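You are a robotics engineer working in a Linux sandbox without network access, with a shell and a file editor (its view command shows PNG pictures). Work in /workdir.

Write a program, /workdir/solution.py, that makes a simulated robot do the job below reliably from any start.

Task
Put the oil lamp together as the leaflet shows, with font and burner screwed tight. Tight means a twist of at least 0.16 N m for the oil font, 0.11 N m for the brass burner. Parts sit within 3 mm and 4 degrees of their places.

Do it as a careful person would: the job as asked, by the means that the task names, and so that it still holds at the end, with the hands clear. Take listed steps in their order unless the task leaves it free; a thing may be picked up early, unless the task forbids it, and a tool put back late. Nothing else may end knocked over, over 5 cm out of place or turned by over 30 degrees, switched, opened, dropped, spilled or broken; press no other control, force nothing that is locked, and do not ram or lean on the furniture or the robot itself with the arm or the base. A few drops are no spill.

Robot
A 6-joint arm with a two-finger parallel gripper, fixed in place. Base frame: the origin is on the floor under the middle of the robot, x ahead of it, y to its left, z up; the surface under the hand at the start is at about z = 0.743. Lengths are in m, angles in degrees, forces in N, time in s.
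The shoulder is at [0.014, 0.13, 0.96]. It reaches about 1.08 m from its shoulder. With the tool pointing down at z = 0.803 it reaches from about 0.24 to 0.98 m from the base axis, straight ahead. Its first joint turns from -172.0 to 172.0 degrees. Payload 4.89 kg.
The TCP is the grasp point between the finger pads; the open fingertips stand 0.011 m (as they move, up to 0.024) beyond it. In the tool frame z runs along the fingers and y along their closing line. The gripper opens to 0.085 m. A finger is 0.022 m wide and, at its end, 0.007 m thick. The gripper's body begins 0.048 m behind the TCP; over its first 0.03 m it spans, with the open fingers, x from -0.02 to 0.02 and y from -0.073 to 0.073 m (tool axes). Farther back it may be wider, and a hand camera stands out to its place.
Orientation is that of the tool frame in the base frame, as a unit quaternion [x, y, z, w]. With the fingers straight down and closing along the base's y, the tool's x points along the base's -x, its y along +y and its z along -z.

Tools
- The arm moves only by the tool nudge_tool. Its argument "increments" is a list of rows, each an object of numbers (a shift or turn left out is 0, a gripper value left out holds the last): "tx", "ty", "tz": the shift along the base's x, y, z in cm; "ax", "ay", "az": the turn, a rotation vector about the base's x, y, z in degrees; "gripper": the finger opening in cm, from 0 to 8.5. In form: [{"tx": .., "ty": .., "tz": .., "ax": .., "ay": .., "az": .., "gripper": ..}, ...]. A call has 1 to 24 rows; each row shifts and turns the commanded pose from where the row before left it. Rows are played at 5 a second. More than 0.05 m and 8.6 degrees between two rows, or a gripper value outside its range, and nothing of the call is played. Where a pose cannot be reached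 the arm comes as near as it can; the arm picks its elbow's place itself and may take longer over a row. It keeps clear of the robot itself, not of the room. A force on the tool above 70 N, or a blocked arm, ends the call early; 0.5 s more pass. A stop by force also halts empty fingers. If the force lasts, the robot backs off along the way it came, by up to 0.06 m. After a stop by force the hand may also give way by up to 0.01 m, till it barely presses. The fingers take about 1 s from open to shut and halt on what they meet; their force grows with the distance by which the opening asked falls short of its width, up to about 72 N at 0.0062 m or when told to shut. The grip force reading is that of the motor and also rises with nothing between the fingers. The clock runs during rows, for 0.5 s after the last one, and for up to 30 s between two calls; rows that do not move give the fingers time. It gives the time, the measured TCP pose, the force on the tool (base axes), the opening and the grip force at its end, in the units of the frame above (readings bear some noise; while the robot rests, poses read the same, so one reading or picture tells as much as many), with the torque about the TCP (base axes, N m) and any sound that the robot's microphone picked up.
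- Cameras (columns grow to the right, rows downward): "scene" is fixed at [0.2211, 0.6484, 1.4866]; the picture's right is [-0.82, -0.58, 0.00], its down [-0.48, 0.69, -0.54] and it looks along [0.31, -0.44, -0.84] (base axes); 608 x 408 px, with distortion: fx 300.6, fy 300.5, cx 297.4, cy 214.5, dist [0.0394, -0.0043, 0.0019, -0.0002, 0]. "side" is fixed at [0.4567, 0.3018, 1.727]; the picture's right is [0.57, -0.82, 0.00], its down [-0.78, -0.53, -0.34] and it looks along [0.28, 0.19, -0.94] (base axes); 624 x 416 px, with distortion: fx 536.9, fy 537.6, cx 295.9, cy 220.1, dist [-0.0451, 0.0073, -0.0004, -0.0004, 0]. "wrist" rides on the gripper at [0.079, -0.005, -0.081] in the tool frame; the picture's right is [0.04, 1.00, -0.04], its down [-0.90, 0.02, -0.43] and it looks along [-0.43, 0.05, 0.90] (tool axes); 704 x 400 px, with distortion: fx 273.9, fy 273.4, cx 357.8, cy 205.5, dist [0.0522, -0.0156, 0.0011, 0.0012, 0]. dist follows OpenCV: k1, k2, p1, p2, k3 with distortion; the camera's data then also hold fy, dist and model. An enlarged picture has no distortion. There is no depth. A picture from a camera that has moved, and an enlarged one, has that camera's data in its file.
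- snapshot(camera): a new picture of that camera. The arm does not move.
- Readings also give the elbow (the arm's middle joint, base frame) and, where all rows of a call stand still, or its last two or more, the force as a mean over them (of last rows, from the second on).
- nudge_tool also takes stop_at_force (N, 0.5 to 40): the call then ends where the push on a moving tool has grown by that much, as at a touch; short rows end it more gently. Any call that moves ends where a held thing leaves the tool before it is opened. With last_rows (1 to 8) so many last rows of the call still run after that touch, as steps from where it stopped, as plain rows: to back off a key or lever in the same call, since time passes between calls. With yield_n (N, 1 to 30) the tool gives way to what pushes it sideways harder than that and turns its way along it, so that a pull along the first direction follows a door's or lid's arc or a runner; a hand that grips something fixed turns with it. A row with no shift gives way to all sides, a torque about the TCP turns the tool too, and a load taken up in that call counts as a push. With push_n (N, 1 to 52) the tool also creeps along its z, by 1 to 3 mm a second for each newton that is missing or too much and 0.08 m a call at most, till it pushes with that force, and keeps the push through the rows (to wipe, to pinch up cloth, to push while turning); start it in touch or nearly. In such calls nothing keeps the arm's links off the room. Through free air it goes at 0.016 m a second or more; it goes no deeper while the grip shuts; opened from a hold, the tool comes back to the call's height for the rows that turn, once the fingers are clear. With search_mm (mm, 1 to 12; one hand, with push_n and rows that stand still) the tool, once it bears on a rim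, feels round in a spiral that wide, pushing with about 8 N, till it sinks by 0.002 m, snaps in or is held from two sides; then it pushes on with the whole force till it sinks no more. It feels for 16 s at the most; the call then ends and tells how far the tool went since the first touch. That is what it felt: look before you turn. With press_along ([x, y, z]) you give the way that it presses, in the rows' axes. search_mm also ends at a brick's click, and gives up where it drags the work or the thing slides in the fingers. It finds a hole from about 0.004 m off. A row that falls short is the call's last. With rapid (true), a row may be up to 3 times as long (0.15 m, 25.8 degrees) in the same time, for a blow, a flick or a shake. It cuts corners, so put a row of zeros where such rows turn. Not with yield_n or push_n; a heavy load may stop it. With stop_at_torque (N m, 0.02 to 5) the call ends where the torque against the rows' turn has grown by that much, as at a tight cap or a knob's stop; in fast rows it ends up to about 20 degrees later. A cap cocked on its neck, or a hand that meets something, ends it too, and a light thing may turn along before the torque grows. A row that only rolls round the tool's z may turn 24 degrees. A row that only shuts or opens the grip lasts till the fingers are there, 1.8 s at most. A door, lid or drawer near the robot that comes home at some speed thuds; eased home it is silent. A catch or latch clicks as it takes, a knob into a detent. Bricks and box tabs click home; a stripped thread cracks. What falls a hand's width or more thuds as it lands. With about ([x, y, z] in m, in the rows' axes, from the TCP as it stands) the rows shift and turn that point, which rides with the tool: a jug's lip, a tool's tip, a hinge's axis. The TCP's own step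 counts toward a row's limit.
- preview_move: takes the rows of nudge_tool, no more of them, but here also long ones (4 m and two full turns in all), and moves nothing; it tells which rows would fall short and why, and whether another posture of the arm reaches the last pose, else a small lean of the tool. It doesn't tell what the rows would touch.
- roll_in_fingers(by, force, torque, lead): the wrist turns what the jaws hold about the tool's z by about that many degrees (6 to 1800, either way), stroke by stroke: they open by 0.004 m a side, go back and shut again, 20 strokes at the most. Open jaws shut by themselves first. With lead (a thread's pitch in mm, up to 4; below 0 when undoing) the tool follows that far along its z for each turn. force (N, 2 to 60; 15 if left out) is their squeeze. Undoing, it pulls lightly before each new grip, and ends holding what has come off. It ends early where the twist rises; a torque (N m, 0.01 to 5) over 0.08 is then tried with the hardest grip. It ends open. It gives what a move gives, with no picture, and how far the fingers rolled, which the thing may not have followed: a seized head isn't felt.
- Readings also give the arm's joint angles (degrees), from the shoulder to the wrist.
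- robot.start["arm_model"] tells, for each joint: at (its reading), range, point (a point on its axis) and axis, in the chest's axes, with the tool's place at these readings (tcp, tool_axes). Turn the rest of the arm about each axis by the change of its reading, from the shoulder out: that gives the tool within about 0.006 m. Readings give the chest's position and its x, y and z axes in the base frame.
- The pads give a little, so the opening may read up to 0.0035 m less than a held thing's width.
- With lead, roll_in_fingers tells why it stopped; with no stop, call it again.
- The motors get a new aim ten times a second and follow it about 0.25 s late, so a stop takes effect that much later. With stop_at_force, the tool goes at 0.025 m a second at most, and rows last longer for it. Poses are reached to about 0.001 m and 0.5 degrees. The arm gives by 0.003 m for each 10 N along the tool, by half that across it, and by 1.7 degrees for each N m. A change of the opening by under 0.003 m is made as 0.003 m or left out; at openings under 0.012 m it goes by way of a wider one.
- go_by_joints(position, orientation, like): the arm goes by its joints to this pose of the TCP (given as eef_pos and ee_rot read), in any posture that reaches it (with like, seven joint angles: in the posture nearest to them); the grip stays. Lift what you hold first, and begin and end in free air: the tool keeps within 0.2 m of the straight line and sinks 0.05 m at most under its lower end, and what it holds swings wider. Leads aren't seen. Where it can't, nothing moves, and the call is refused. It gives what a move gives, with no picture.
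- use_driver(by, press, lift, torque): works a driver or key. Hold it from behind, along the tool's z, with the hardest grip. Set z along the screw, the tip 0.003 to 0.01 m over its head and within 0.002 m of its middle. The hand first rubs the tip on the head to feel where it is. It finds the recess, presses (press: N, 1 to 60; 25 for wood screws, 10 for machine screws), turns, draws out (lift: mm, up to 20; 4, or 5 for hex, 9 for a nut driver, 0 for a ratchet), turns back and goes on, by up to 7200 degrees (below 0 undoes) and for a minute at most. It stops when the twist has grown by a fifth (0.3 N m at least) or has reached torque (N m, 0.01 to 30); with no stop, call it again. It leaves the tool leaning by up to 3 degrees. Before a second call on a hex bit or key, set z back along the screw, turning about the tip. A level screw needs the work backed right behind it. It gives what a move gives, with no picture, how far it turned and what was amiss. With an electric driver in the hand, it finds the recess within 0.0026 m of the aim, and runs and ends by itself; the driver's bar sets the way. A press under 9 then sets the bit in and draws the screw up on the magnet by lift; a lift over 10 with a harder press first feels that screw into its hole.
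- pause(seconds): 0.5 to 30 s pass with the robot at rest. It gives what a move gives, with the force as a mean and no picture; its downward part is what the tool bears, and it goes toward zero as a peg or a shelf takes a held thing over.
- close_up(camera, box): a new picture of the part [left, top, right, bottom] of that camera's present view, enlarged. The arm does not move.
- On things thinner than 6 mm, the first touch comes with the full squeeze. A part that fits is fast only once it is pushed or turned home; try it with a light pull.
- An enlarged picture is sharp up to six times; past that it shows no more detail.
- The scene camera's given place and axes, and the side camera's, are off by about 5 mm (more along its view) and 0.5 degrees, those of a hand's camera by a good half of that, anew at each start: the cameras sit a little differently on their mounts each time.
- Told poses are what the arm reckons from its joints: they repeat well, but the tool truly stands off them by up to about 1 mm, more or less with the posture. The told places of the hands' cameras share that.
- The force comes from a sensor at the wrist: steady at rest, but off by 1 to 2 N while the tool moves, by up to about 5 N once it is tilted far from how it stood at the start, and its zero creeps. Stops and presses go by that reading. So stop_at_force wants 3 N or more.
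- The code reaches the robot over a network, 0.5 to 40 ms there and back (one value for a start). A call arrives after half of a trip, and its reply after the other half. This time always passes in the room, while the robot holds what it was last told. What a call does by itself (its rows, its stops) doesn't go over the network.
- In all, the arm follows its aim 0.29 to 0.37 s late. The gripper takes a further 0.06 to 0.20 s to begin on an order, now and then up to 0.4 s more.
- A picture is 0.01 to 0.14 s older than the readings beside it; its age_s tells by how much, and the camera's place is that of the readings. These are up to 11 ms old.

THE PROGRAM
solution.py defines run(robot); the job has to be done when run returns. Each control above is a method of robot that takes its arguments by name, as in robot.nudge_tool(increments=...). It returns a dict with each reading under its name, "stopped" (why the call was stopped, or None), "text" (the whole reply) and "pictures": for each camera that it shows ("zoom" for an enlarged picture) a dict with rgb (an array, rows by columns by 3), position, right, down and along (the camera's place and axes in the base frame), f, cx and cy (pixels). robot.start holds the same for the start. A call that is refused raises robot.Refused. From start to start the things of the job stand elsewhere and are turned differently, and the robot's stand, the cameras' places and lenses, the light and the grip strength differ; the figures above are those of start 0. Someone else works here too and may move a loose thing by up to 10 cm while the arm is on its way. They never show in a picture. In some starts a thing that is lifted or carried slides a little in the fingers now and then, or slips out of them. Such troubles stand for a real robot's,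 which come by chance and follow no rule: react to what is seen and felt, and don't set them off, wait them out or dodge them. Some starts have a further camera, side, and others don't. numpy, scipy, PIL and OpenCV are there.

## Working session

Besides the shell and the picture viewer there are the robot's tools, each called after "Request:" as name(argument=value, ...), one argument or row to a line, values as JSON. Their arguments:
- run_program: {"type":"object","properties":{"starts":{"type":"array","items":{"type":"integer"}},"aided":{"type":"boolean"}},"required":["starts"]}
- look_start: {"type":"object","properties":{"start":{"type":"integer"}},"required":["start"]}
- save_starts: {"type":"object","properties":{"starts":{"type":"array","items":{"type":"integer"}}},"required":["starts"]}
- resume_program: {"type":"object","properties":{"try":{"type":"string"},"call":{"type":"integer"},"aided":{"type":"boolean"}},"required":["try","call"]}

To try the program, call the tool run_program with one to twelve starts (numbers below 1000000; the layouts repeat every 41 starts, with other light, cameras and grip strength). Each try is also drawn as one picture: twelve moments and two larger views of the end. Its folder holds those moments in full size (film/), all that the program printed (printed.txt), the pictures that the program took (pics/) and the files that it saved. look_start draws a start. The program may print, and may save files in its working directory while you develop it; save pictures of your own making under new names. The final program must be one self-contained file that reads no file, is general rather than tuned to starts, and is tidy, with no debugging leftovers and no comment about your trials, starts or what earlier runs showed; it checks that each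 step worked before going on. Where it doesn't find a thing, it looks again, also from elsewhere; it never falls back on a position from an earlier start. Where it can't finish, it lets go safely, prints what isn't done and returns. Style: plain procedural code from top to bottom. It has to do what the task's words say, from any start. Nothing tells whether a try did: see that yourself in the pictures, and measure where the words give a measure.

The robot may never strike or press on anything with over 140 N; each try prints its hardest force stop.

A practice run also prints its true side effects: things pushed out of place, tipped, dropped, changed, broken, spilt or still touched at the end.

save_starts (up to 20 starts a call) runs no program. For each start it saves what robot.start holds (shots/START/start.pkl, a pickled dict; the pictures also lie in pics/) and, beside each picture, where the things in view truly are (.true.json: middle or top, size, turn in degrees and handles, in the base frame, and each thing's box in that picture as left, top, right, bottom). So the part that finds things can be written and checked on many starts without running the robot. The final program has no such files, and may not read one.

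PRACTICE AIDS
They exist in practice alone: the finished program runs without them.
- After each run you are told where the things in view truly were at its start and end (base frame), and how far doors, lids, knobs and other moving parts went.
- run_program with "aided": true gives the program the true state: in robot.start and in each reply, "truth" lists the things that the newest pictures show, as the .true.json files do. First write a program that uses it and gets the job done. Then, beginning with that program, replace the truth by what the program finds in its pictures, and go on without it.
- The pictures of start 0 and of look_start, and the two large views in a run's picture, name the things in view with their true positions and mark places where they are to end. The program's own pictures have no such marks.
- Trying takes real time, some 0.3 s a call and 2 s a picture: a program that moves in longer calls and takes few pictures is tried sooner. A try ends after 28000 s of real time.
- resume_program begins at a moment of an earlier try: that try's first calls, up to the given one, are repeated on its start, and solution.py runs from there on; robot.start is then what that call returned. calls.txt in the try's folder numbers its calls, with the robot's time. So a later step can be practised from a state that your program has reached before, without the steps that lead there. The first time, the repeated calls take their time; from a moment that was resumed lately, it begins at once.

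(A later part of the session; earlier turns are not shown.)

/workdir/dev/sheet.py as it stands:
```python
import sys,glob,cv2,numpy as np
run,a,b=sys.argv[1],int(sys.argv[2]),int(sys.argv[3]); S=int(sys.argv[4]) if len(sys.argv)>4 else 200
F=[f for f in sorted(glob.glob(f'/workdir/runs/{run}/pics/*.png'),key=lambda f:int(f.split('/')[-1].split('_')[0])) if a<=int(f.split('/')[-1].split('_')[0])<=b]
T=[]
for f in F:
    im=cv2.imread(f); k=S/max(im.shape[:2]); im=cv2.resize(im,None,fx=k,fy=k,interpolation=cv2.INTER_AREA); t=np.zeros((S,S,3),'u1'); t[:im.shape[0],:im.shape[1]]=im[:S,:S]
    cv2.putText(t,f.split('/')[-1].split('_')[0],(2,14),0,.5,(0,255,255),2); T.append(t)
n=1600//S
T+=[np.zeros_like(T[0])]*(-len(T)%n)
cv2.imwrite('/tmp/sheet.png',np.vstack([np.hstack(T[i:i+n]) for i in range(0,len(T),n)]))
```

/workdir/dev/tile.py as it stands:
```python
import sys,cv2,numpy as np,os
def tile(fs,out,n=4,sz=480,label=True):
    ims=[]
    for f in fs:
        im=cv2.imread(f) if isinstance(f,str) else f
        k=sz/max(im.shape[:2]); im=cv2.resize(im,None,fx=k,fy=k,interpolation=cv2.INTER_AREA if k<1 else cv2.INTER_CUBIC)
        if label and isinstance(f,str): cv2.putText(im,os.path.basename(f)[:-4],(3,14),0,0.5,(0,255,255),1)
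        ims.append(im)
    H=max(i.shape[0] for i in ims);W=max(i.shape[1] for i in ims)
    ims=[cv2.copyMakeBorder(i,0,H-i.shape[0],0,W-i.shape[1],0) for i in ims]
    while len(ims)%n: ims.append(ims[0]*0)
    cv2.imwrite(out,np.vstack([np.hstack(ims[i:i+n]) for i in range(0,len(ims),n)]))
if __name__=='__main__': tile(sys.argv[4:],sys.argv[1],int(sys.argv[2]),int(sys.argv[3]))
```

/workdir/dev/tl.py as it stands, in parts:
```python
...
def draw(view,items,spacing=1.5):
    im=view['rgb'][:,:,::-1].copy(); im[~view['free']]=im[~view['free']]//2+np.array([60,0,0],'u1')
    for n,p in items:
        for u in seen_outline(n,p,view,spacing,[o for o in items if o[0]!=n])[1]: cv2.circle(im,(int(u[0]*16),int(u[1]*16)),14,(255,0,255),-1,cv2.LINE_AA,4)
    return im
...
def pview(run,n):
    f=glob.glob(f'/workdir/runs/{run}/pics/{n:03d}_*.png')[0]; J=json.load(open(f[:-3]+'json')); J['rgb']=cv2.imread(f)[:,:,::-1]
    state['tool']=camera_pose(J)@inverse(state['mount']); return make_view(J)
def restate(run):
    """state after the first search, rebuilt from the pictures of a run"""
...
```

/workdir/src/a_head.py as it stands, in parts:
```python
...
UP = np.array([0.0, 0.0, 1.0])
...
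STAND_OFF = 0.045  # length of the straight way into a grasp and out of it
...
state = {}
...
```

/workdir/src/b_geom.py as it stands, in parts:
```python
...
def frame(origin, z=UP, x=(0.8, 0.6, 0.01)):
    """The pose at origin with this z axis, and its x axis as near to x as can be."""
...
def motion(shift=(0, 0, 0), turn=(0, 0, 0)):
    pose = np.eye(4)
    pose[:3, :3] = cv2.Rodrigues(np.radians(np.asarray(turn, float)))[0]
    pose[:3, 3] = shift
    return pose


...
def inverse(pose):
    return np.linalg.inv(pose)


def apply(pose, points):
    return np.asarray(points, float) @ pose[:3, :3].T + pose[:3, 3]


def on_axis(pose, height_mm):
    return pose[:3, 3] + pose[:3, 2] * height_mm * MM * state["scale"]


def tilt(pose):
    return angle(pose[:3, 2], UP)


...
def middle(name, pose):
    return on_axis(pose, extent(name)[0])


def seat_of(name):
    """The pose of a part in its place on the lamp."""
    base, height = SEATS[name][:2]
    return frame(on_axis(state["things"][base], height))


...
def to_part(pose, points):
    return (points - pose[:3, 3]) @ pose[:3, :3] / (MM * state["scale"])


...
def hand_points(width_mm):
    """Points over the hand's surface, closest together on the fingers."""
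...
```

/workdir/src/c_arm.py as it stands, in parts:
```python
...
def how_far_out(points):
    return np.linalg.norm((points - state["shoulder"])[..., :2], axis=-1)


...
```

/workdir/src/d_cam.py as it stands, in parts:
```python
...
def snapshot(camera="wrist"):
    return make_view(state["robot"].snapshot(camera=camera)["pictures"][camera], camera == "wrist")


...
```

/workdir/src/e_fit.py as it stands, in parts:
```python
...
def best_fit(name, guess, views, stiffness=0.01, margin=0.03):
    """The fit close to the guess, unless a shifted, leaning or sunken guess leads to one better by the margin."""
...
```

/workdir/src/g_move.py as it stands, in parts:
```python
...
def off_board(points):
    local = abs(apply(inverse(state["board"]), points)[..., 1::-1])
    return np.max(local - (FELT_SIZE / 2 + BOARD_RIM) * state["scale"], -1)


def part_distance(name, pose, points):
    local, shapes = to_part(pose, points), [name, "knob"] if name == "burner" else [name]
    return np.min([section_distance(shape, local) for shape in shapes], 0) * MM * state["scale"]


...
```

Request:
run_program(
  starts=[413722,41255,497537,569731,235272,208074,366729,99820,458139],
)

```text
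start 413722: the simulator could not run this start; take another

start 41255: the program ran to its end; ended at 736 s after 319 calls; force stops 0; side effects: none; picture: runs/028_start41255/film.png
truly, at the start (base frame, m): lamp foot middle [0.541, 0.49, 0.772], turned 48.0 degrees; copper flame dome middle [0.8, 0.437, 0.761], turned 136.0 degrees; glass chimney middle [0.6, 0.388, 0.809], turned -140.0 degrees; tulip shade middle [0.671, 0.634, 0.786], turned -143.0 degrees; oil font middle [0.38, 0.595, 0.775], turned 130.0 degrees; brass burner middle [0.647, 0.297, 0.779], turned -130.0 degrees
truly, at the end (base frame, m): lamp foot middle [0.541, 0.49, 0.772], turned 47.0 degrees; copper flame dome middle [0.541, 0.49, 0.871], turned 154.0 degrees; glass chimney middle [0.542, 0.49, 0.919], turned -130.0 degrees; tulip shade middle [0.541, 0.49, 0.896], turned -169.0 degrees; oil font middle [0.541, 0.49, 0.815], turned -76.0 degrees; brass burner middle [0.544, 0.489, 0.847], turned 69.0 degrees; lamp parts board middle [0.615, 0.545, 0.762], turned -55.0 degrees
Stopped, since the move was stopped in row 4: the held thing left the tool
The lamp is put together.

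start 497537: the program ran to its end; ended at 735 s after 318 calls; force stops 0; side effects: none; picture: runs/028_start497537/film.png
truly, at the start (base frame, m): lamp foot middle [0.573, 0.39, 0.764], turned 171.0 degrees; copper flame dome middle [0.808, 0.285, 0.752], turned -82.0 degrees; glass chimney middle [0.868, 0.411, 0.803], turned 148.0 degrees; tulip shade middle [0.706, 0.514, 0.779], turned 140.0 degrees; oil font middle [0.511, 0.487, 0.774], turned 117.0 degrees; brass burner middle [0.72, 0.23, 0.772], turned 174.0 degrees; lamp parts board middle [0.695, 0.426, 0.753], turned -50.0 degrees
truly, at the end (base frame, m): lamp foot middle [0.573, 0.39, 0.764], turned 171.0 degrees; copper flame dome middle [0.573, 0.389, 0.869], turned -61.0 degrees; glass chimney middle [0.573, 0.39, 0.919], turned 158.0 degrees; tulip shade middle [0.573, 0.39, 0.895], turned 134.0 degrees; oil font middle [0.573, 0.39, 0.81], turned 164.0 degrees; brass burner middle [0.57, 0.391, 0.844], turned -111.0 degrees; lamp parts board middle [0.695, 0.426, 0.753], turned -50.0 degrees
Stopped, since the font is not where it was
The lamp is put together.

start 569731: the program ran to its end; ended at 624 s after 263 calls; force stops 0; side effects: none; picture: runs/028_start569731/film.png
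truly, at the start (base frame, m): lamp foot middle [0.676, 0.418, 0.765], turned -62.0 degrees; copper flame dome middle [0.73, 0.191, 0.753], turned 111.0 degrees; glass chimney middle [0.847, 0.372, 0.804], turned 2.0 degrees; tulip shade middle [0.659, 0.624, 0.779], turned -104.0 degrees; oil font middle [0.461, 0.404, 0.767], turned -33.0 degrees; brass burner middle [0.759, 0.272, 0.772], turned -54.0 degrees
truly, at the end (base frame, m): lamp foot middle [0.676, 0.418, 0.765], turned -66.0 degrees; copper flame dome middle [0.675, 0.419, 0.87], turned 143.0 degrees; glass chimney middle [0.676, 0.419, 0.921], turned 12.0 degrees; tulip shade middle [0.675, 0.418, 0.896], turned -124.0 degrees; oil font middle [0.676, 0.418, 0.81], turned -80.0 degrees; brass burner middle [0.673, 0.418, 0.844], turned -91.0 degrees; lamp parts board middle [0.67, 0.42, 0.754], turned -52.0 degrees
The lamp is put together.

start 235272: the program ran to its end; ended at 616 s after 269 calls; force stops 0; side effects: none; picture: runs/028_start235272/film.png
truly, at the start (base frame, m): lamp foot middle [0.597, 0.603, 0.767], turned -27.0 degrees; copper flame dome middle [0.741, 0.399, 0.756], turned -48.0 degrees; glass chimney middle [0.619, 0.445, 0.805], turned -9.0 degrees; tulip shade middle [0.491, 0.782, 0.781], turned 161.0 degrees; oil font middle [0.382, 0.59, 0.769], turned 25.0 degrees; brass burner middle [0.508, 0.534, 0.775], turned -111.0 degrees
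truly, at the end (base frame, m): lamp foot middle [0.597, 0.603, 0.767], turned -44.0 degrees; copper flame dome middle [0.596, 0.603, 0.87], turned -35.0 degrees; glass chimney middle [0.597, 0.603, 0.92], turned -4.0 degrees; tulip shade middle [0.595, 0.603, 0.896], turned 151.0 degrees; oil font middle [0.597, 0.603, 0.812], turned 101.0 degrees; brass burner middle [0.596, 0.6, 0.845], turned -20.0 degrees; lamp parts board middle [0.604, 0.593, 0.757], turned -43.0 degrees
The lamp is put together.

start 208074: the program ran to its end; ended at 779 s after 339 calls; force stops 0; side effects: none; picture: runs/028_start208074/film.png
truly, at the start (base frame, m): lamp foot middle [0.729, 0.414, 0.767], turned -60.0 degrees; copper flame dome middle [0.83, 0.324, 0.755], turned 172.0 degrees; glass chimney middle [0.9, 0.355, 0.805], turned 90.0 degrees; tulip shade middle [0.675, 0.677, 0.781], turned 52.0 degrees; oil font middle [0.606, 0.392, 0.776], turned -38.0 degrees; brass burner middle [0.721, 0.234, 0.774], turned 151.0 degrees; lamp parts board middle [0.732, 0.428, 0.756], turned -56.0 degrees
truly, at the end (base frame, m): lamp foot middle [0.729, 0.413, 0.767], turned -78.0 degrees; copper flame dome middle [0.728, 0.413, 0.87], turned 171.0 degrees; glass chimney middle [0.729, 0.412, 0.92], turned 101.0 degrees; tulip shade middle [0.73, 0.413, 0.896], turned 24.0 degrees; oil font middle [0.729, 0.413, 0.812], turned 112.0 degrees; brass burner middle [0.73, 0.416, 0.845], turned 171.0 degrees; lamp parts board middle [0.732, 0.428, 0.756], turned -56.0 degrees
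Stopped, since the move was stopped in row 6: the held thing left the tool
The lamp is put together.

start 366729: the program ran to its end; ended at 665 s after 272 calls; force stops 0; side effects: none; picture: runs/028_start366729/film.png
truly, at the start (base frame, m): lamp foot middle [0.544, 0.548, 0.763], turned -25.0 degrees; copper flame dome middle [0.735, 0.542, 0.752], turned -30.0 degrees; glass chimney middle [0.419, 0.319, 0.755], turned -42.0 degrees; tulip shade middle [0.557, 0.682, 0.777], turned -139.0 degrees; oil font middle [0.386, 0.491, 0.765], turned 20.0 degrees; brass burner middle [0.574, 0.327, 0.755], turned -100.0 degrees; lamp parts board middle [0.548, 0.542, 0.753], turned -41.0 degrees
truly, at the end (base frame, m): lamp foot middle [0.543, 0.549, 0.763], turned -39.0 degrees; copper flame dome middle [0.543, 0.548, 0.865], turned -28.0 degrees; glass chimney middle [0.542, 0.548, 0.914], turned 142.0 degrees; tulip shade middle [0.543, 0.549, 0.89], turned -138.0 degrees; oil font middle [0.543, 0.549, 0.807], turned -73.0 degrees; brass burner middle [0.543, 0.551, 0.84], turned -178.0 degrees; lamp parts board middle [0.548, 0.541, 0.753], turned -41.0 degrees
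The lamp is put together.

start 99820: the simulator could not run this start; take another

start 458139: the program ran to its end; ended at 645 s after 275 calls; force stops 0; side effects: none; picture: runs/028_start458139/film.png
truly, at the start (base frame, m): lamp foot middle [0.581, 0.443, 0.769], turned -51.0 degrees; copper flame dome middle [0.587, 0.316, 0.757], turned -37.0 degrees; glass chimney middle [0.785, 0.43, 0.805], turned 113.0 degrees; tulip shade middle [0.674, 0.549, 0.782], turned 49.0 degrees; oil font middle [0.453, 0.52, 0.778], turned 171.0 degrees; brass burner middle [0.683, 0.218, 0.776], turned 121.0 degrees
truly, at the end (base frame, m): lamp foot middle [0.581, 0.443, 0.769], turned -55.0 degrees; copper flame dome middle [0.581, 0.444, 0.868], turned -30.0 degrees; glass chimney middle [0.581, 0.444, 0.916], turned 122.0 degrees; tulip shade middle [0.581, 0.443, 0.893], turned 21.0 degrees; oil font middle [0.581, 0.443, 0.812], turned -126.0 degrees; brass burner middle [0.579, 0.446, 0.844], turned -146.0 degrees; lamp parts board middle [0.605, 0.448, 0.758], turned -43.0 degrees
The lamp is put together.
```

```bash
cd /workdir && ls -d runs/028*; for s in 413722 99820; do ls runs/028_start$s 2>&1 | head; tail -3 runs/028_start$s/calls.txt runs/028_start$s/printed.txt 2>&1; done; free -m
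```

```text
runs/028_start208074
runs/028_start235272
runs/028_start366729
runs/028_start41255
runs/028_start413722
runs/028_start458139
runs/028_start497537
runs/028_start569731
runs/028_start99820
pics
printed.txt
solution.py
tail: option used in invalid context -- 3
calls.txt
film
film.png
pics
printed.txt
solution.py
tail: option used in invalid context -- 3
               total        used        free      shared  buff/cache   available
Mem:            3984         389        3313          13         529        3595
Swap:              0           0           0
```

View /workdir/runs/028_start208074/film.png

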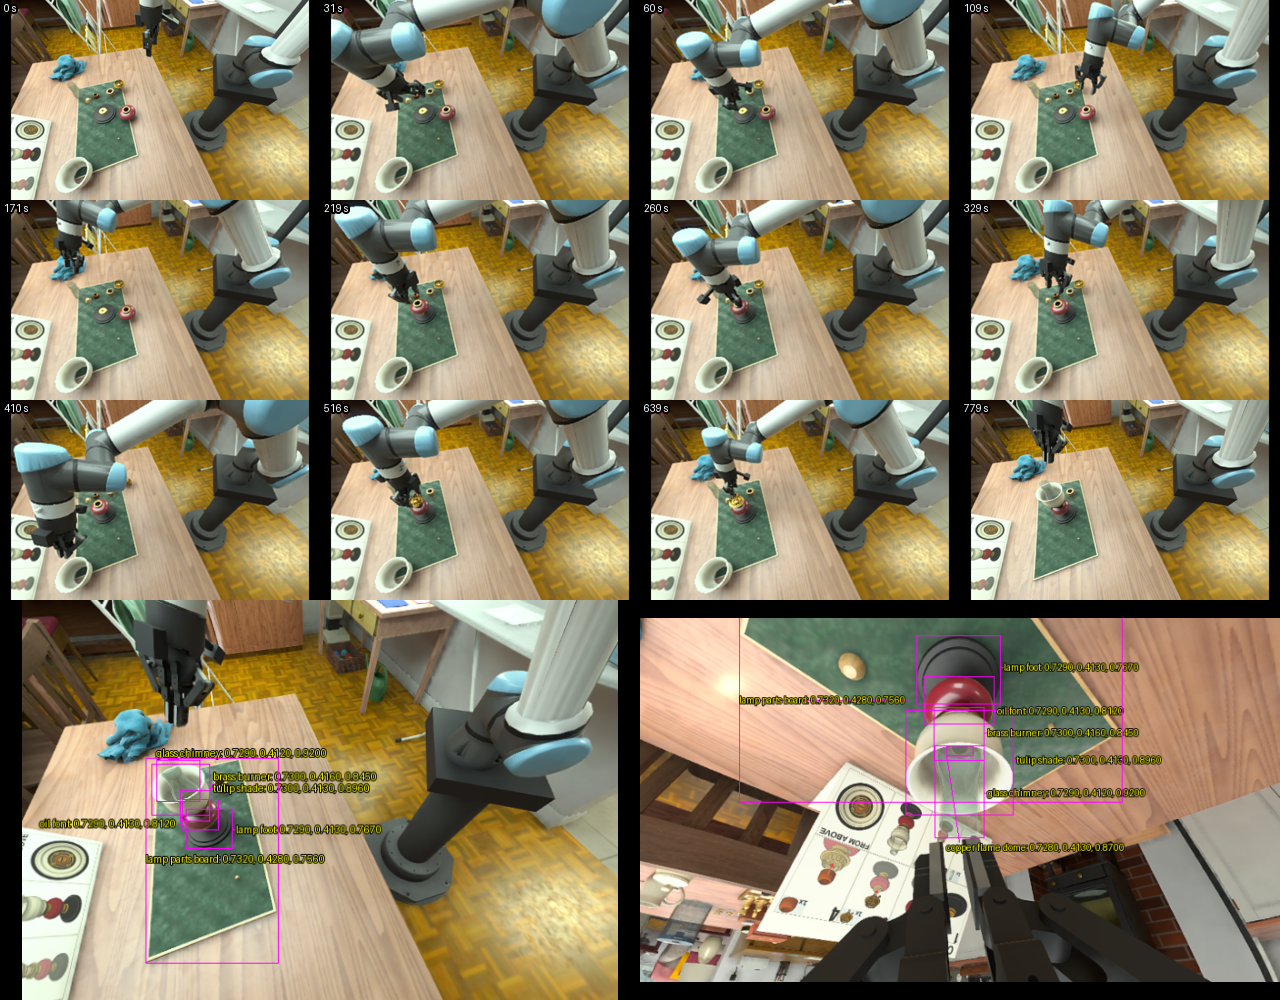

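Request:
run_program(
  starts=[417142,799759,16816,812989,466280,101001,428733,489721,423501],
)

```text
start 417142: the program ran to its end; ended at 797 s after 334 calls; force stops 0; side effects: none; picture: runs/029_start417142/film.png
truly, at the start (base frame, m): lamp foot middle [0.739, 0.49, 0.773], turned -37.0 degrees; copper flame dome middle [0.826, 0.441, 0.761], turned 138.0 degrees; glass chimney middle [0.894, 0.339, 0.81], turned -153.0 degrees; tulip shade middle [0.668, 0.679, 0.786], turned -167.0 degrees; oil font middle [0.623, 0.452, 0.774], turned 140.0 degrees; brass burner middle [0.96, 0.474, 0.767], turned -37.0 degrees
truly, at the end (base frame, m): lamp foot middle [0.74, 0.489, 0.773], turned -47.0 degrees; copper flame dome middle [0.74, 0.489, 0.873], turned 147.0 degrees; glass chimney middle [0.74, 0.489, 0.921], turned -143.0 degrees; tulip shade middle [0.741, 0.49, 0.898], turned 153.0 degrees; oil font middle [0.74, 0.489, 0.816], turned 33.0 degrees; brass burner middle [0.738, 0.491, 0.848], turned -128.0 degrees; lamp parts board middle [0.766, 0.507, 0.762], turned -47.0 degrees
Stopped, since the fingers did not close on the font as planned
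The lamp is put together.

start 799759: the program ran to its end; ended at 932 s after 382 calls; force stops 0; side effects: none; picture: runs/029_start799759/film.png
truly, at the start (base frame, m): lamp foot middle [0.649, 0.489, 0.772], turned -44.0 degrees; copper flame dome middle [0.758, 0.338, 0.761], turned 78.0 degrees; glass chimney middle [0.845, 0.434, 0.809], turned 126.0 degrees; tulip shade middle [0.651, 0.642, 0.786], turned -36.0 degrees; oil font middle [0.51, 0.606, 0.781], turned -24.0 degrees; brass burner middle [0.559, 0.38, 0.764], turned 17.0 degrees
truly, at the end (base frame, m): lamp foot middle [0.651, 0.49, 0.772], turned -52.0 degrees; copper flame dome middle [0.651, 0.49, 0.87], turned 98.0 degrees; glass chimney middle [0.651, 0.491, 0.918], turned 136.0 degrees; tulip shade middle [0.651, 0.491, 0.895], turned -114.0 degrees; oil font middle [0.651, 0.49, 0.815], turned -97.0 degrees; brass burner middle [0.65, 0.488, 0.847], turned -20.0 degrees; lamp parts board middle [0.656, 0.486, 0.762], turned -52.0 degrees; oil lamp leaflet middle [0.78, 0.818, 0.876], turned -48.0 degrees
Stopped, since the font is not where it was
Stopped, since the move was stopped in row 9: the held thing left the tool
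The lamp is put together.

start 16816: the program ran to its end; ended at 775 s after 325 calls; force stops 0; side effects: none; picture: runs/029_start16816/film.png
truly, at the start (base frame, m): lamp foot middle [0.617, 0.418, 0.76], turned 124.0 degrees; copper flame dome middle [0.719, 0.233, 0.746], turned -150.0 degrees; glass chimney middle [0.792, 0.394, 0.797], turned -119.0 degrees; tulip shade middle [0.576, 0.672, 0.774], turned -144.0 degrees; oil font middle [0.405, 0.56, 0.769], turned 103.0 degrees; brass burner middle [0.653, 0.288, 0.767], turned 166.0 degrees
truly, at the end (base frame, m): lamp foot middle [0.617, 0.418, 0.76], turned 120.0 degrees; copper flame dome middle [0.617, 0.418, 0.86], turned -110.0 degrees; glass chimney middle [0.617, 0.418, 0.908], turned -108.0 degrees; tulip shade middle [0.617, 0.418, 0.885], turned -150.0 degrees; oil font middle [0.617, 0.418, 0.803], turned -4.0 degrees; brass burner middle [0.618, 0.421, 0.836], turned 155.0 degrees; lamp parts board middle [0.623, 0.482, 0.75], turned -47.0 degrees
Stopped, since the move was stopped in row 11: the held thing left the tool
The lamp is put together.

start 812989: the program ran to its end; ended at 736 s after 305 calls; force stops 0; side effects: none; picture: runs/029_start812989/film.png
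truly, at the start (base frame, m): lamp foot middle [0.717, 0.426, 0.774], turned -126.0 degrees; copper flame dome middle [0.787, 0.249, 0.762], turned -112.0 degrees; glass chimney middle [0.881, 0.415, 0.813], turned -163.0 degrees; tulip shade middle [0.655, 0.66, 0.789], turned -119.0 degrees; oil font middle [0.563, 0.425, 0.784], turned 38.0 degrees; brass burner middle [0.651, 0.266, 0.766], turned -29.0 degrees
truly, at the end (base frame, m): lamp foot middle [0.717, 0.425, 0.774], turned -130.0 degrees; copper flame dome middle [0.716, 0.425, 0.879], turned -33.0 degrees; glass chimney middle [0.717, 0.424, 0.93], turned -153.0 degrees; tulip shade middle [0.716, 0.425, 0.906], turned -139.0 degrees; oil font middle [0.717, 0.425, 0.82], turned 131.0 degrees; brass burner middle [0.72, 0.425, 0.854], turned 83.0 degrees; lamp parts board middle [0.726, 0.428, 0.763], turned -49.0 degrees
Stopped, since the shade is not where it was
The lamp is put together.

start 466280: the program ran to its end; ended at 826 s after 348 calls; force stops 0; side effects: none; picture: runs/029_start466280/film.png
truly, at the start (base frame, m): lamp foot middle [0.66, 0.376, 0.77], turned 88.0 degrees; copper flame dome middle [0.916, 0.424, 0.755], turned 177.0 degrees; glass chimney middle [0.813, 0.244, 0.808], turned 77.0 degrees; tulip shade middle [0.789, 0.534, 0.784], turned 31.0 degrees; oil font middle [0.546, 0.547, 0.779], turned -51.0 degrees; brass burner middle [0.794, 0.354, 0.766], turned -176.0 degrees
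truly, at the end (base frame, m): lamp foot middle [0.659, 0.375, 0.77], turned 85.0 degrees; copper flame dome middle [0.659, 0.375, 0.872], turned -162.0 degrees; glass chimney middle [0.659, 0.376, 0.922], turned 87.0 degrees; tulip shade middle [0.659, 0.375, 0.898], turned 21.0 degrees; oil font middle [0.659, 0.375, 0.814], turned 160.0 degrees; brass burner middle [0.661, 0.374, 0.848], turned 58.0 degrees; lamp parts board middle [0.724, 0.449, 0.759], turned -54.0 degrees
Stopped, since the font is not where it was
The lamp is put together.

start 101001: the program ran to its end; ended at 661 s after 276 calls; force stops 0; side effects: none; picture: runs/029_start101001/film.png
truly, at the start (base frame, m): lamp foot middle [0.647, 0.562, 0.761], turned -60.0 degrees; copper flame dome middle [0.787, 0.509, 0.749], turned 84.0 degrees; glass chimney middle [0.656, 0.433, 0.799], turned 50.0 degrees; tulip shade middle [0.537, 0.728, 0.775], turned 170.0 degrees; oil font middle [0.47, 0.591, 0.77], turned -42.0 degrees; brass burner middle [0.793, 0.337, 0.752], turned 117.0 degrees
truly, at the end (base frame, m): lamp foot middle [0.647, 0.561, 0.761], turned -74.0 degrees; copper flame dome middle [0.647, 0.562, 0.863], turned 43.0 degrees; glass chimney middle [0.646, 0.561, 0.912], turned 60.0 degrees; tulip shade middle [0.647, 0.56, 0.889], turned -179.0 degrees; oil font middle [0.647, 0.561, 0.805], turned 150.0 degrees; brass burner middle [0.646, 0.558, 0.838], turned -25.0 degrees; lamp parts board middle [0.639, 0.578, 0.75], turned -41.0 degrees
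The lamp is put together.

start 428733: the program ran to its end; ended at 4063 s after 1339 calls; force stops 0; side effects: none; picture: runs/029_start428733/film.png
truly, at the start (base frame, m): lamp foot middle [0.668, 0.389, 0.766], turned 84.0 degrees; copper flame dome middle [0.949, 0.436, 0.754], turned 15.0 degrees; glass chimney middle [0.847, 0.393, 0.804], turned -48.0 degrees; tulip shade middle [0.723, 0.525, 0.78], turned -121.0 degrees; oil font middle [0.535, 0.563, 0.775], turned -108.0 degrees; brass burner middle [0.828, 0.265, 0.773], turned 163.0 degrees
truly, at the end (base frame, m): lamp foot middle [0.655, 0.381, 0.766], turned 75.0 degrees; copper flame dome middle [0.646, 0.372, 0.867], turned 1.0 degrees; glass chimney middle [0.847, 0.393, 0.804], turned -48.0 degrees; tulip shade middle [0.723, 0.525, 0.78], turned -121.0 degrees; oil font middle [0.651, 0.377, 0.81], turned -41.0 degrees; brass burner middle [0.645, 0.374, 0.843], turned -108.0 degrees
truly, parts that move: brown gift box left front ear turns from 90 (shut) to 0 (open) degrees: -0 at the start, -0 to -0 on the way, -0 at the end; brown gift box front wall turns from 90 (shut) to 0 (open) degrees: -0 at the start, -0 to -0 on the way, -0 at the end; brown gift box right front ear turns from 90 (shut) to 0 (open) degrees: -0 at the start, -0 to -0 on the way, -0 at the end
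Stopped, since the dome did not stay on the burner
Stopped, since the foot is nowhere to be seen
Stopped, since the foot is nowhere to be seen
Stopped, since the foot is nowhere to be seen
Stopped, since the foot is nowhere to be seen
Stopped, since the foot is nowhere to be seen
Stopped, since the foot is nowhere to be seen
Stopped, since the foot is nowhere to be seen
Stopped, since the foot is nowhere to be seen
Stopped, since the foot is nowhere to be seen
Not done: foot, font, burner, dome, chimney, shade

start 489721: the program ran to its end; ended at 652 s after 269 calls; force stops 0; side effects: none; picture: runs/029_start489721/film.png
truly, at the start (base frame, m): lamp foot middle [0.477, 0.454, 0.77], turned -80.0 degrees; copper flame dome middle [0.646, 0.307, 0.758], turned 152.0 degrees; glass chimney middle [0.699, 0.435, 0.809], turned 78.0 degrees; tulip shade middle [0.459, 0.713, 0.784], turned -107.0 degrees; oil font middle [0.322, 0.516, 0.779], turned 3.0 degrees; brass burner middle [0.583, 0.301, 0.777], turned -70.0 degrees
truly, at the end (base frame, m): lamp foot middle [0.478, 0.455, 0.77], turned -85.0 degrees; copper flame dome middle [0.479, 0.454, 0.875], turned 174.0 degrees; glass chimney middle [0.479, 0.455, 0.925], turned 88.0 degrees; tulip shade middle [0.478, 0.455, 0.901], turned -137.0 degrees; oil font middle [0.478, 0.455, 0.815], turned 146.0 degrees; brass burner middle [0.481, 0.455, 0.849], turned 105.0 degrees; lamp parts board middle [0.506, 0.52, 0.759], turned -41.0 degrees
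The lamp is put together.

start 423501: the program ran to its end; ended at 626 s after 265 calls; force stops 0; side effects: none; picture: runs/029_start423501/film.png
truly, at the start (base frame, m): lamp foot middle [0.669, 0.412, 0.764], turned -69.0 degrees; copper flame dome middle [0.753, 0.18, 0.749], turned -38.0 degrees; glass chimney middle [0.855, 0.368, 0.802], turned -97.0 degrees; tulip shade middle [0.606, 0.622, 0.778], turned -59.0 degrees; oil font middle [0.528, 0.468, 0.773], turned -131.0 degrees; brass burner middle [0.754, 0.276, 0.771], turned -19.0 degrees
truly, at the end (base frame, m): lamp foot middle [0.668, 0.411, 0.764], turned -69.0 degrees; copper flame dome middle [0.668, 0.411, 0.866], turned 25.0 degrees; glass chimney middle [0.668, 0.411, 0.915], turned -86.0 degrees; tulip shade middle [0.669, 0.411, 0.891], turned -79.0 degrees; oil font middle [0.668, 0.411, 0.808], turned 89.0 degrees; brass burner middle [0.666, 0.413, 0.841], turned -129.0 degrees; lamp parts board middle [0.683, 0.439, 0.754], turned -57.0 degrees
The lamp is put together.
```

```bash
cd /workdir && for s in 413722 99820; do echo $s; cat runs/028_start$s/printed.txt; tail -n 2 runs/028_start$s/calls.txt; ls runs/028_start$s/pics | wc -l; done 2>&1; ls runs/029_start428733/pics | grep png | sort -n | sed 's/_zoom.png//; s/_wrist.png/w/' | head -110 | tr '\n' ' '; sed -i 's/t=np.zeros((S,S,3),.u1.); t\[:im.shape\[0\],:im.shape\[1\]\]=im\[:S,:S\]/t=cv2.resize(im,(S,int(S*.57)))/' dev/sheet.py; python3 dev/sheet.py 029_start428733 20 330 200
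```

```text
413722
Stopped, since the font did not stay on the foot
Stopped, since the move was stopped in row 7: the held thing left the tool
tail: cannot open 'runs/028_start413722/calls.txt' for reading: No such file or directory
204
99820
Stopped, since the move was stopped in row 7: the held thing left the tool
The lamp is put together.
339 810.1 s nudge_tool
340 810.1 s close_up
198
000_scene.png 000_side.png 000w 003w 006w 008w 010w 013w 015w 017w 020 022 025 027 030 032 036 039 041 044 046 049 052 054 056 059 061 063 066 068 070 073 075 077 080 082 084 088 093 095 105 107 109 163 165 167 171 178 181 187 189 191 237 239 241 245 252 254 265 267 269 274 276 278 281 283 285 287 289 291 294 296 298 300 302 304 307 309 311 313 315 317 319 321 324 326 328 330 333w 335w 337w 339w 341w 343w 346 348 350 353 356 358 360 362 364 367 369 371 373 376 378 381 
```

View /tmp/sheet.png

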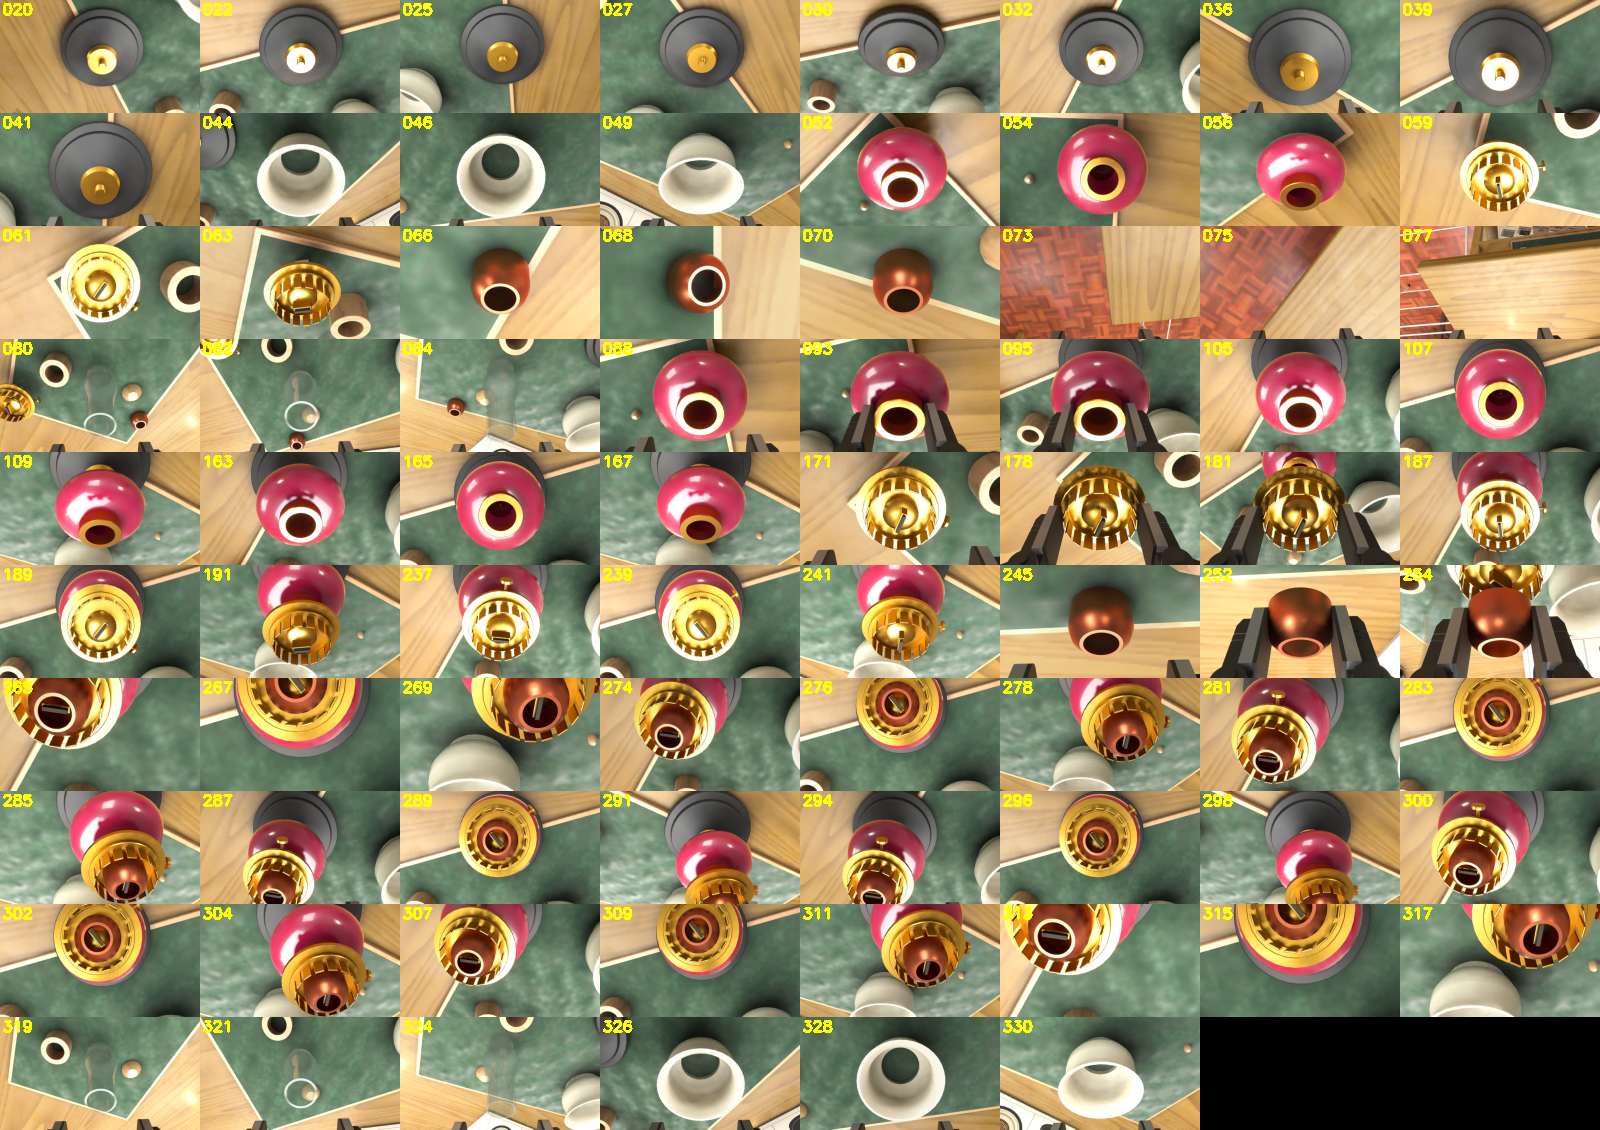

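Request:
save_starts(
  starts=[428733,417142],
)

```text
shots/428733: start.pkl, pics/000_scene.true.json, pics/000_wrist.true.json, pics/000_side.true.json
shots/417142: start.pkl, pics/000_scene.true.json, pics/000_wrist.true.json, pics/000_side.true.json
```

```bash
cd /workdir && sed -n 215,250p runs/029_start428733/calls.txt | awk '{printf "%s:%s:%s ", $1,$2,substr($4,1,4)}'; cat > /tmp/d11.py <<'E'
exec(open('/workdir/dev/tl.py').read())
log=lambda *a:None
R='029_start428733'; restate(R); T=state['things']; state['width']=.06
print('foot off',off_board(T['foot'][:3,3]))
T['font'],s=best_fit('font',seat_of('font'),[pview(R,n) for n in (163,165,167)]); print(s,middle('font',T['font']))
T['burner'],s=best_fit('burner',seat_of('burner'),[pview(R,n) for n in (237,239,241)]); print(s,middle('burner',T['burner']))
print('dome tilt',tilt(T['dome']),how_far_out(T['dome'][:3,3]))
pview(R,245); tool=state['tool']@motion((0,0,STAND_OFF)); h=inverse(tool)@T.pop('dome'); state['width']=.031
v=pview(R,254); p,s=best_fit('dome',state['tool']@h,[v],.3,.08); h2=inverse(state['tool'])@p; print(s,h[:3,2:].T,h2[:3,2:].T,'tool',state['tool'][:3,2],tilt(p),middle('dome',p))
for hh in 60,56,52,48,45.3:
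    t=frame(on_axis(T['burner'],hh),UP,p[:3,0])@inverse(h2)
    print(hh,[round(part_distance('burner',T['burner'],apply(t,hand_points(w))).min()*1e3,1) for w in (31,40)],to_part(T['burner'],apply(t,hand_points(31)))[:,2].min())
E
python3 /tmp/d11.py
```

```text
215:532.0:clos 216:535.8:nudg 217:537.0:nudg 218:538.2:nudg 219:539.4:nudg 220:541.1:nudg 221:543.1:nudg 222:543.1:clos 223:548.5:nudg 224:548.5:clos 225:550.5:nudg 226:551.7:nudg 227:552.9:nudg 228:554.0:nudg 229:558.5:nudg 230:559.8:nudg 231:561.0:nudg 232:563.2:nudg 233:565.9:nudg 234:565.9:clos 235:568.6:nudg 236:568.6:clos 237:571.4:nudg 238:571.4:clos 239:575.8:nudg 240:577.0:nudg 241:578.2:nudg 242:582.1:nudg 243:582.1:clos 244:584.7:nudg 245:584.7:clos 246:587.6:nudg 247:587.6:clos 248:600.3:nudg 249:600.3:clos 250:603.0:nudg foot 0.5349637627688301 0.9644555594967761
shade 0.6422276574379696 [0.7227 0.5253 0.7803]
font 0.6585466996638101 [0.5353 0.5628 0.7755]
burner 0.648169089390872 [0.8273 0.2623 0.7729]
dome 0.7576809926874194 [0.9496 0.4369 0.7544]
chimney 0.05799425296832732 [ 0.7423 -0.1366  0.7972]
chimney 0.0 [0.652  0.9523 0.752 ]
chimney 0.7598971488034055 [0.8465 0.386  0.798 ]
foot off -0.010840272726027167
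0.6863214444799367 [0.6679 0.3889 0.8106]
0.6081342383128144 [0.668  0.3889 0.8437]
dome tilt 0.2697365407851031 0.991282592473569
0.9074734413135749 [[-0.3378  0.0032 -0.9412]
 [ 0.0043 -0.0007  0.0286]] [[-0.3434  0.0042 -0.9392]
 [ 0.0042  0.0001  0.029 ]] tool [ 0.304   0.1567 -0.9397] 0.1441050174485315 [0.6669 0.388  0.9001]
60 [np.float64(1.4), np.float64(2.2)] 62.5749001728531
56 [np.float64(-0.8), np.float64(0.2)] 58.574900172861184
52 [np.float64(-0.8), np.float64(-0.8)] 54.57490017286914
48 [np.float64(-0.8), np.float64(-0.8)] 50.57490017287711
45.3 [np.float64(-1.9), np.float64(-1.0)] 47.87490017288257
```

```bash
cd /workdir && cat > solution.py <<'E'
def run(robot):
    print(robot.start["text"])
    robot.snapshot(camera="wrist")
    for rows in [{"tz":0.1},{},{}],[{"gripper":robot.start["width"]*100+.9},{}]:
        r=robot.nudge_tool(increments=rows); print(r["eef_pos"],r["width"],r["finger_force"],r["ft_force"])
    robot.snapshot(camera="wrist")
    for _ in range(3):
        r=robot.nudge_tool(increments=[{"tx":-.304*.75,"ty":-.157*.75,"tz":.94*.75}]*2+[{},{}]); print(r["eef_pos"],r["width"],r["finger_force"],r["ft_force"])
        robot.snapshot(camera="wrist")
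E
python3 dev/sheet.py 028_start413722 80 260 200
```

```text
(no output)
```

Request:
resume_program(
  try="029_start428733",
  call=229,
)

```text
start 428733: the program ran to its end; ended at 566 s after 10 calls; force stops 0; side effects: none; picture: runs/031_start428733/film.png
truly, at the start (base frame, m): lamp foot middle [0.668, 0.389, 0.766], turned 84.0 degrees; copper flame dome middle [0.949, 0.436, 0.754], turned 15.0 degrees; glass chimney middle [0.847, 0.393, 0.804], turned -48.0 degrees; tulip shade middle [0.723, 0.525, 0.78], turned -121.0 degrees; oil font middle [0.535, 0.563, 0.775], turned -108.0 degrees; brass burner middle [0.828, 0.265, 0.773], turned 163.0 degrees
truly, at the end (base frame, m): lamp foot middle [0.655, 0.381, 0.765], turned 75.0 degrees; copper flame dome middle [0.645, 0.37, 0.867], turned 32.0 degrees; glass chimney middle [0.847, 0.393, 0.804], turned -48.0 degrees; tulip shade middle [0.723, 0.525, 0.78], turned -121.0 degrees; oil font middle [0.651, 0.376, 0.81], turned -41.0 degrees; brass burner middle [0.645, 0.374, 0.842], turned -108.0 degrees; lamp parts board middle [0.751, 0.47, 0.755], turned -42.0 degrees; brown gift box left front ear middle [0.735, 0.187, 0.542], turned to -0.0 degrees (shut 90.0, open 0.0)
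truly, parts that move: brown gift box left front ear turns from 90 (shut) to 0 (open) degrees: -0 at the start, -0 to -0 on the way, -0 at the end; brown gift box front wall turns from 90 (shut) to 0 (open) degrees: -0 at the start, -0 to -0 on the way, -0 at the end; brown gift box right front ear turns from 90 (shut) to 0 (open) degrees: -0 at the start, -0 to -0 on the way, -0 at the end
time_s: 558.5
eef_pos: [0.6635, 0.3856, 0.8925]
ee_rot: [-0.228, 0.957, 0.045, 0.172]
ft_force: [0.9, 1.4, 1.5]
wrist_torque: [-0.07, 0.03, -0.01]
width: 0.0305
finger_force: 62.1
joint angles: [20.9, 30.4, 0.0, 97.8, 148.6, 87.5, -5.4]
elbow: [0.2581, 0.083, 1.327]
joints allow a turn about the tool's z of: [180.0, -170.0]
chest position: [-0.0002, 0.0, 0.9601]
chest axes: [[1.0, 0.0, 0.0], [0.0, 1.0, 0.0], [0.0, 0.0, 1.0]]
stopped in row 20: the force on the tool changed by as much as was asked; the commanded pose now lies on the row's line, as far along as the tool got
[0.6637, 0.3859, 0.893] 0.0305 61.6 [0.5, 1.0, -0.1]
[0.6637, 0.3855, 0.8921] 0.0408 0.1 [0.9, 0.4, -3.6]
[0.6587, 0.3831, 0.9075] 0.0397 0.1 [0.5, 0.4, 0.6]
[0.6539, 0.3801, 0.9217] 0.0397 0.0 [0.4, 0.4, 0.4]
[0.6489, 0.3782, 0.9353] 0.0397 0.1 [0.1, 0.7, 0.3]
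```

View /tmp/sheet.png

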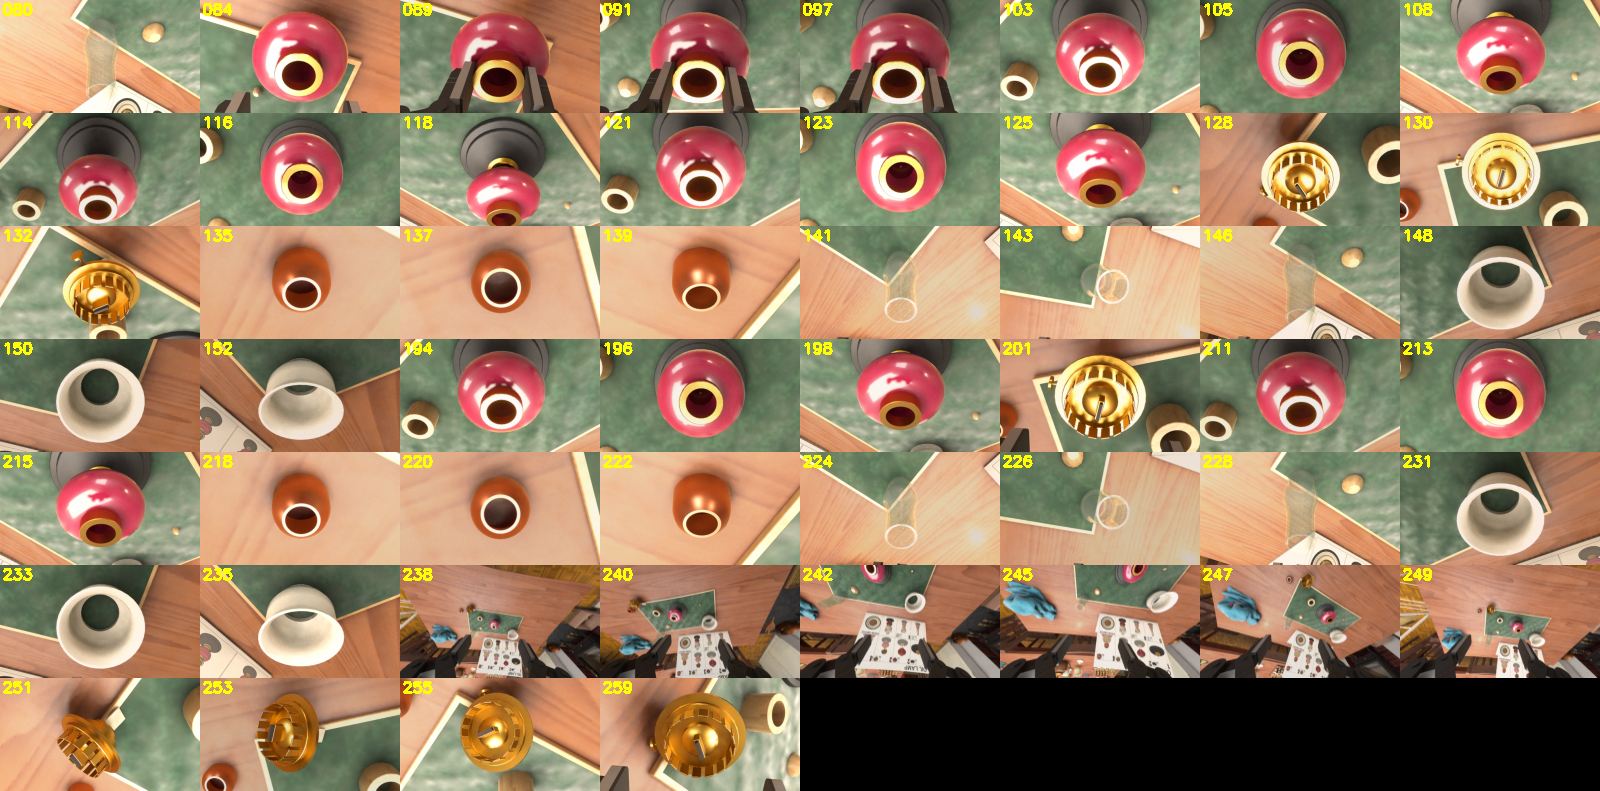

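```bash
cd /workdir && cp dev/final_028.py solution.py && python3 - <<'E'
import glob,cv2,sys
sys.path.insert(0,'dev'); from tile import tile
F=sorted(glob.glob('runs/031_start428733/pics/*wrist.png'))[-5:]; print(F)
tile([cv2.imread(f)[20:330,190:540] for f in F],'/tmp/a.png',3,500)
E
```

```text
['runs/031_start428733/pics/262_wrist.png', 'runs/031_start428733/pics/265_wrist.png', 'runs/031_start428733/pics/267_wrist.png', 'runs/031_start428733/pics/269_wrist.png', 'runs/031_start428733/pics/271_wrist.png']
```

View /tmp/a.png

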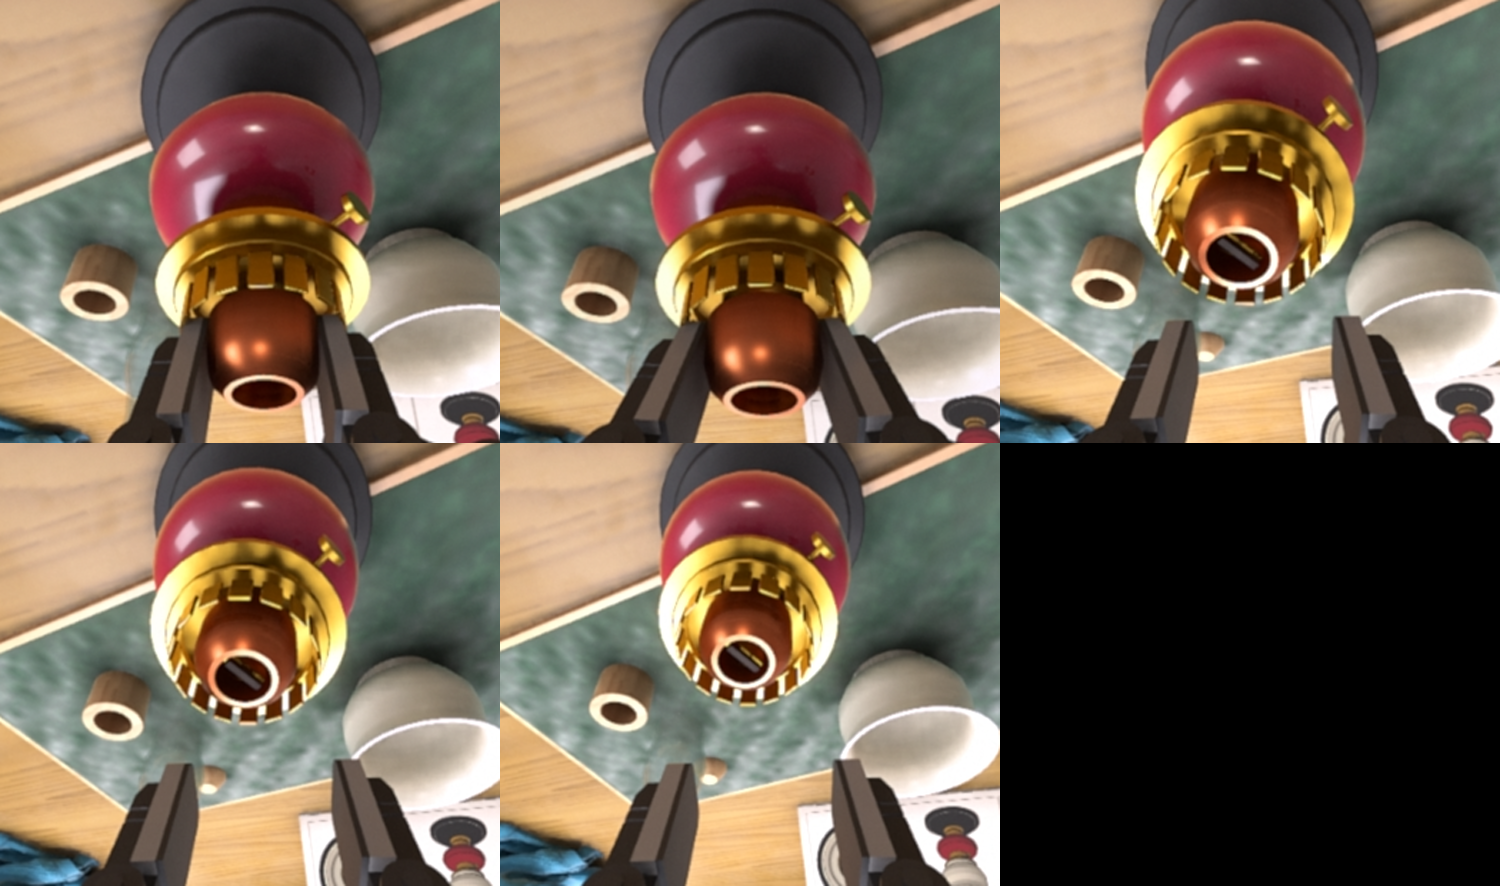

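```bash
cd /workdir && cat > /tmp/d12.py <<'E'
exec(open('/workdir/dev/tl.py').read())
log=lambda *a:None
R='029_start428733'; restate(R); T=state['things']; state['width']=.04
T['font']=seat_of('font'); T['burner']=seat_of('burner'); ims=[]
for n in 262,265,267:
    v=pview('031_start428733',n); v['rgb']=cv2.resize(v['rgb'],None,fx=2,fy=2,interpolation=cv2.INTER_CUBIC); v['free']=np.ones(v['rgb'].shape[:2],bool); v['lens']=v['lens']*2
    ims.append(draw(v,[(k,T[k]) for k in ('foot','font','burner')],4)[0:620,440:1000])
tile(ims,'/tmp/a.png',3,560)
E
python3 /tmp/d12.py; cat > solution.py <<'E'
def run(robot):
    for rows in [{"tz":0.1},{},{}],[{"gripper":robot.start["width"]*100+.9},{}]:
        r=robot.nudge_tool(increments=rows); print(r["eef_pos"],r["width"],r["finger_force"],r["ft_force"])
    for _ in range(6):
        s=robot.snapshot(camera="wrist"); print([(t.get("name"),t.get("middle")) for t in s["truth"] if t.get("name") in ("lamp foot","brass burner","copper flame dome")])
        r=robot.nudge_tool(increments=[{"tx":-.304*.3,"ty":-.157*.3,"tz":.94*.3}]+[{},{}]); print(r["eef_pos"],r["width"],r["finger_force"],r["ft_force"])
E
```

```text
(no output)
```

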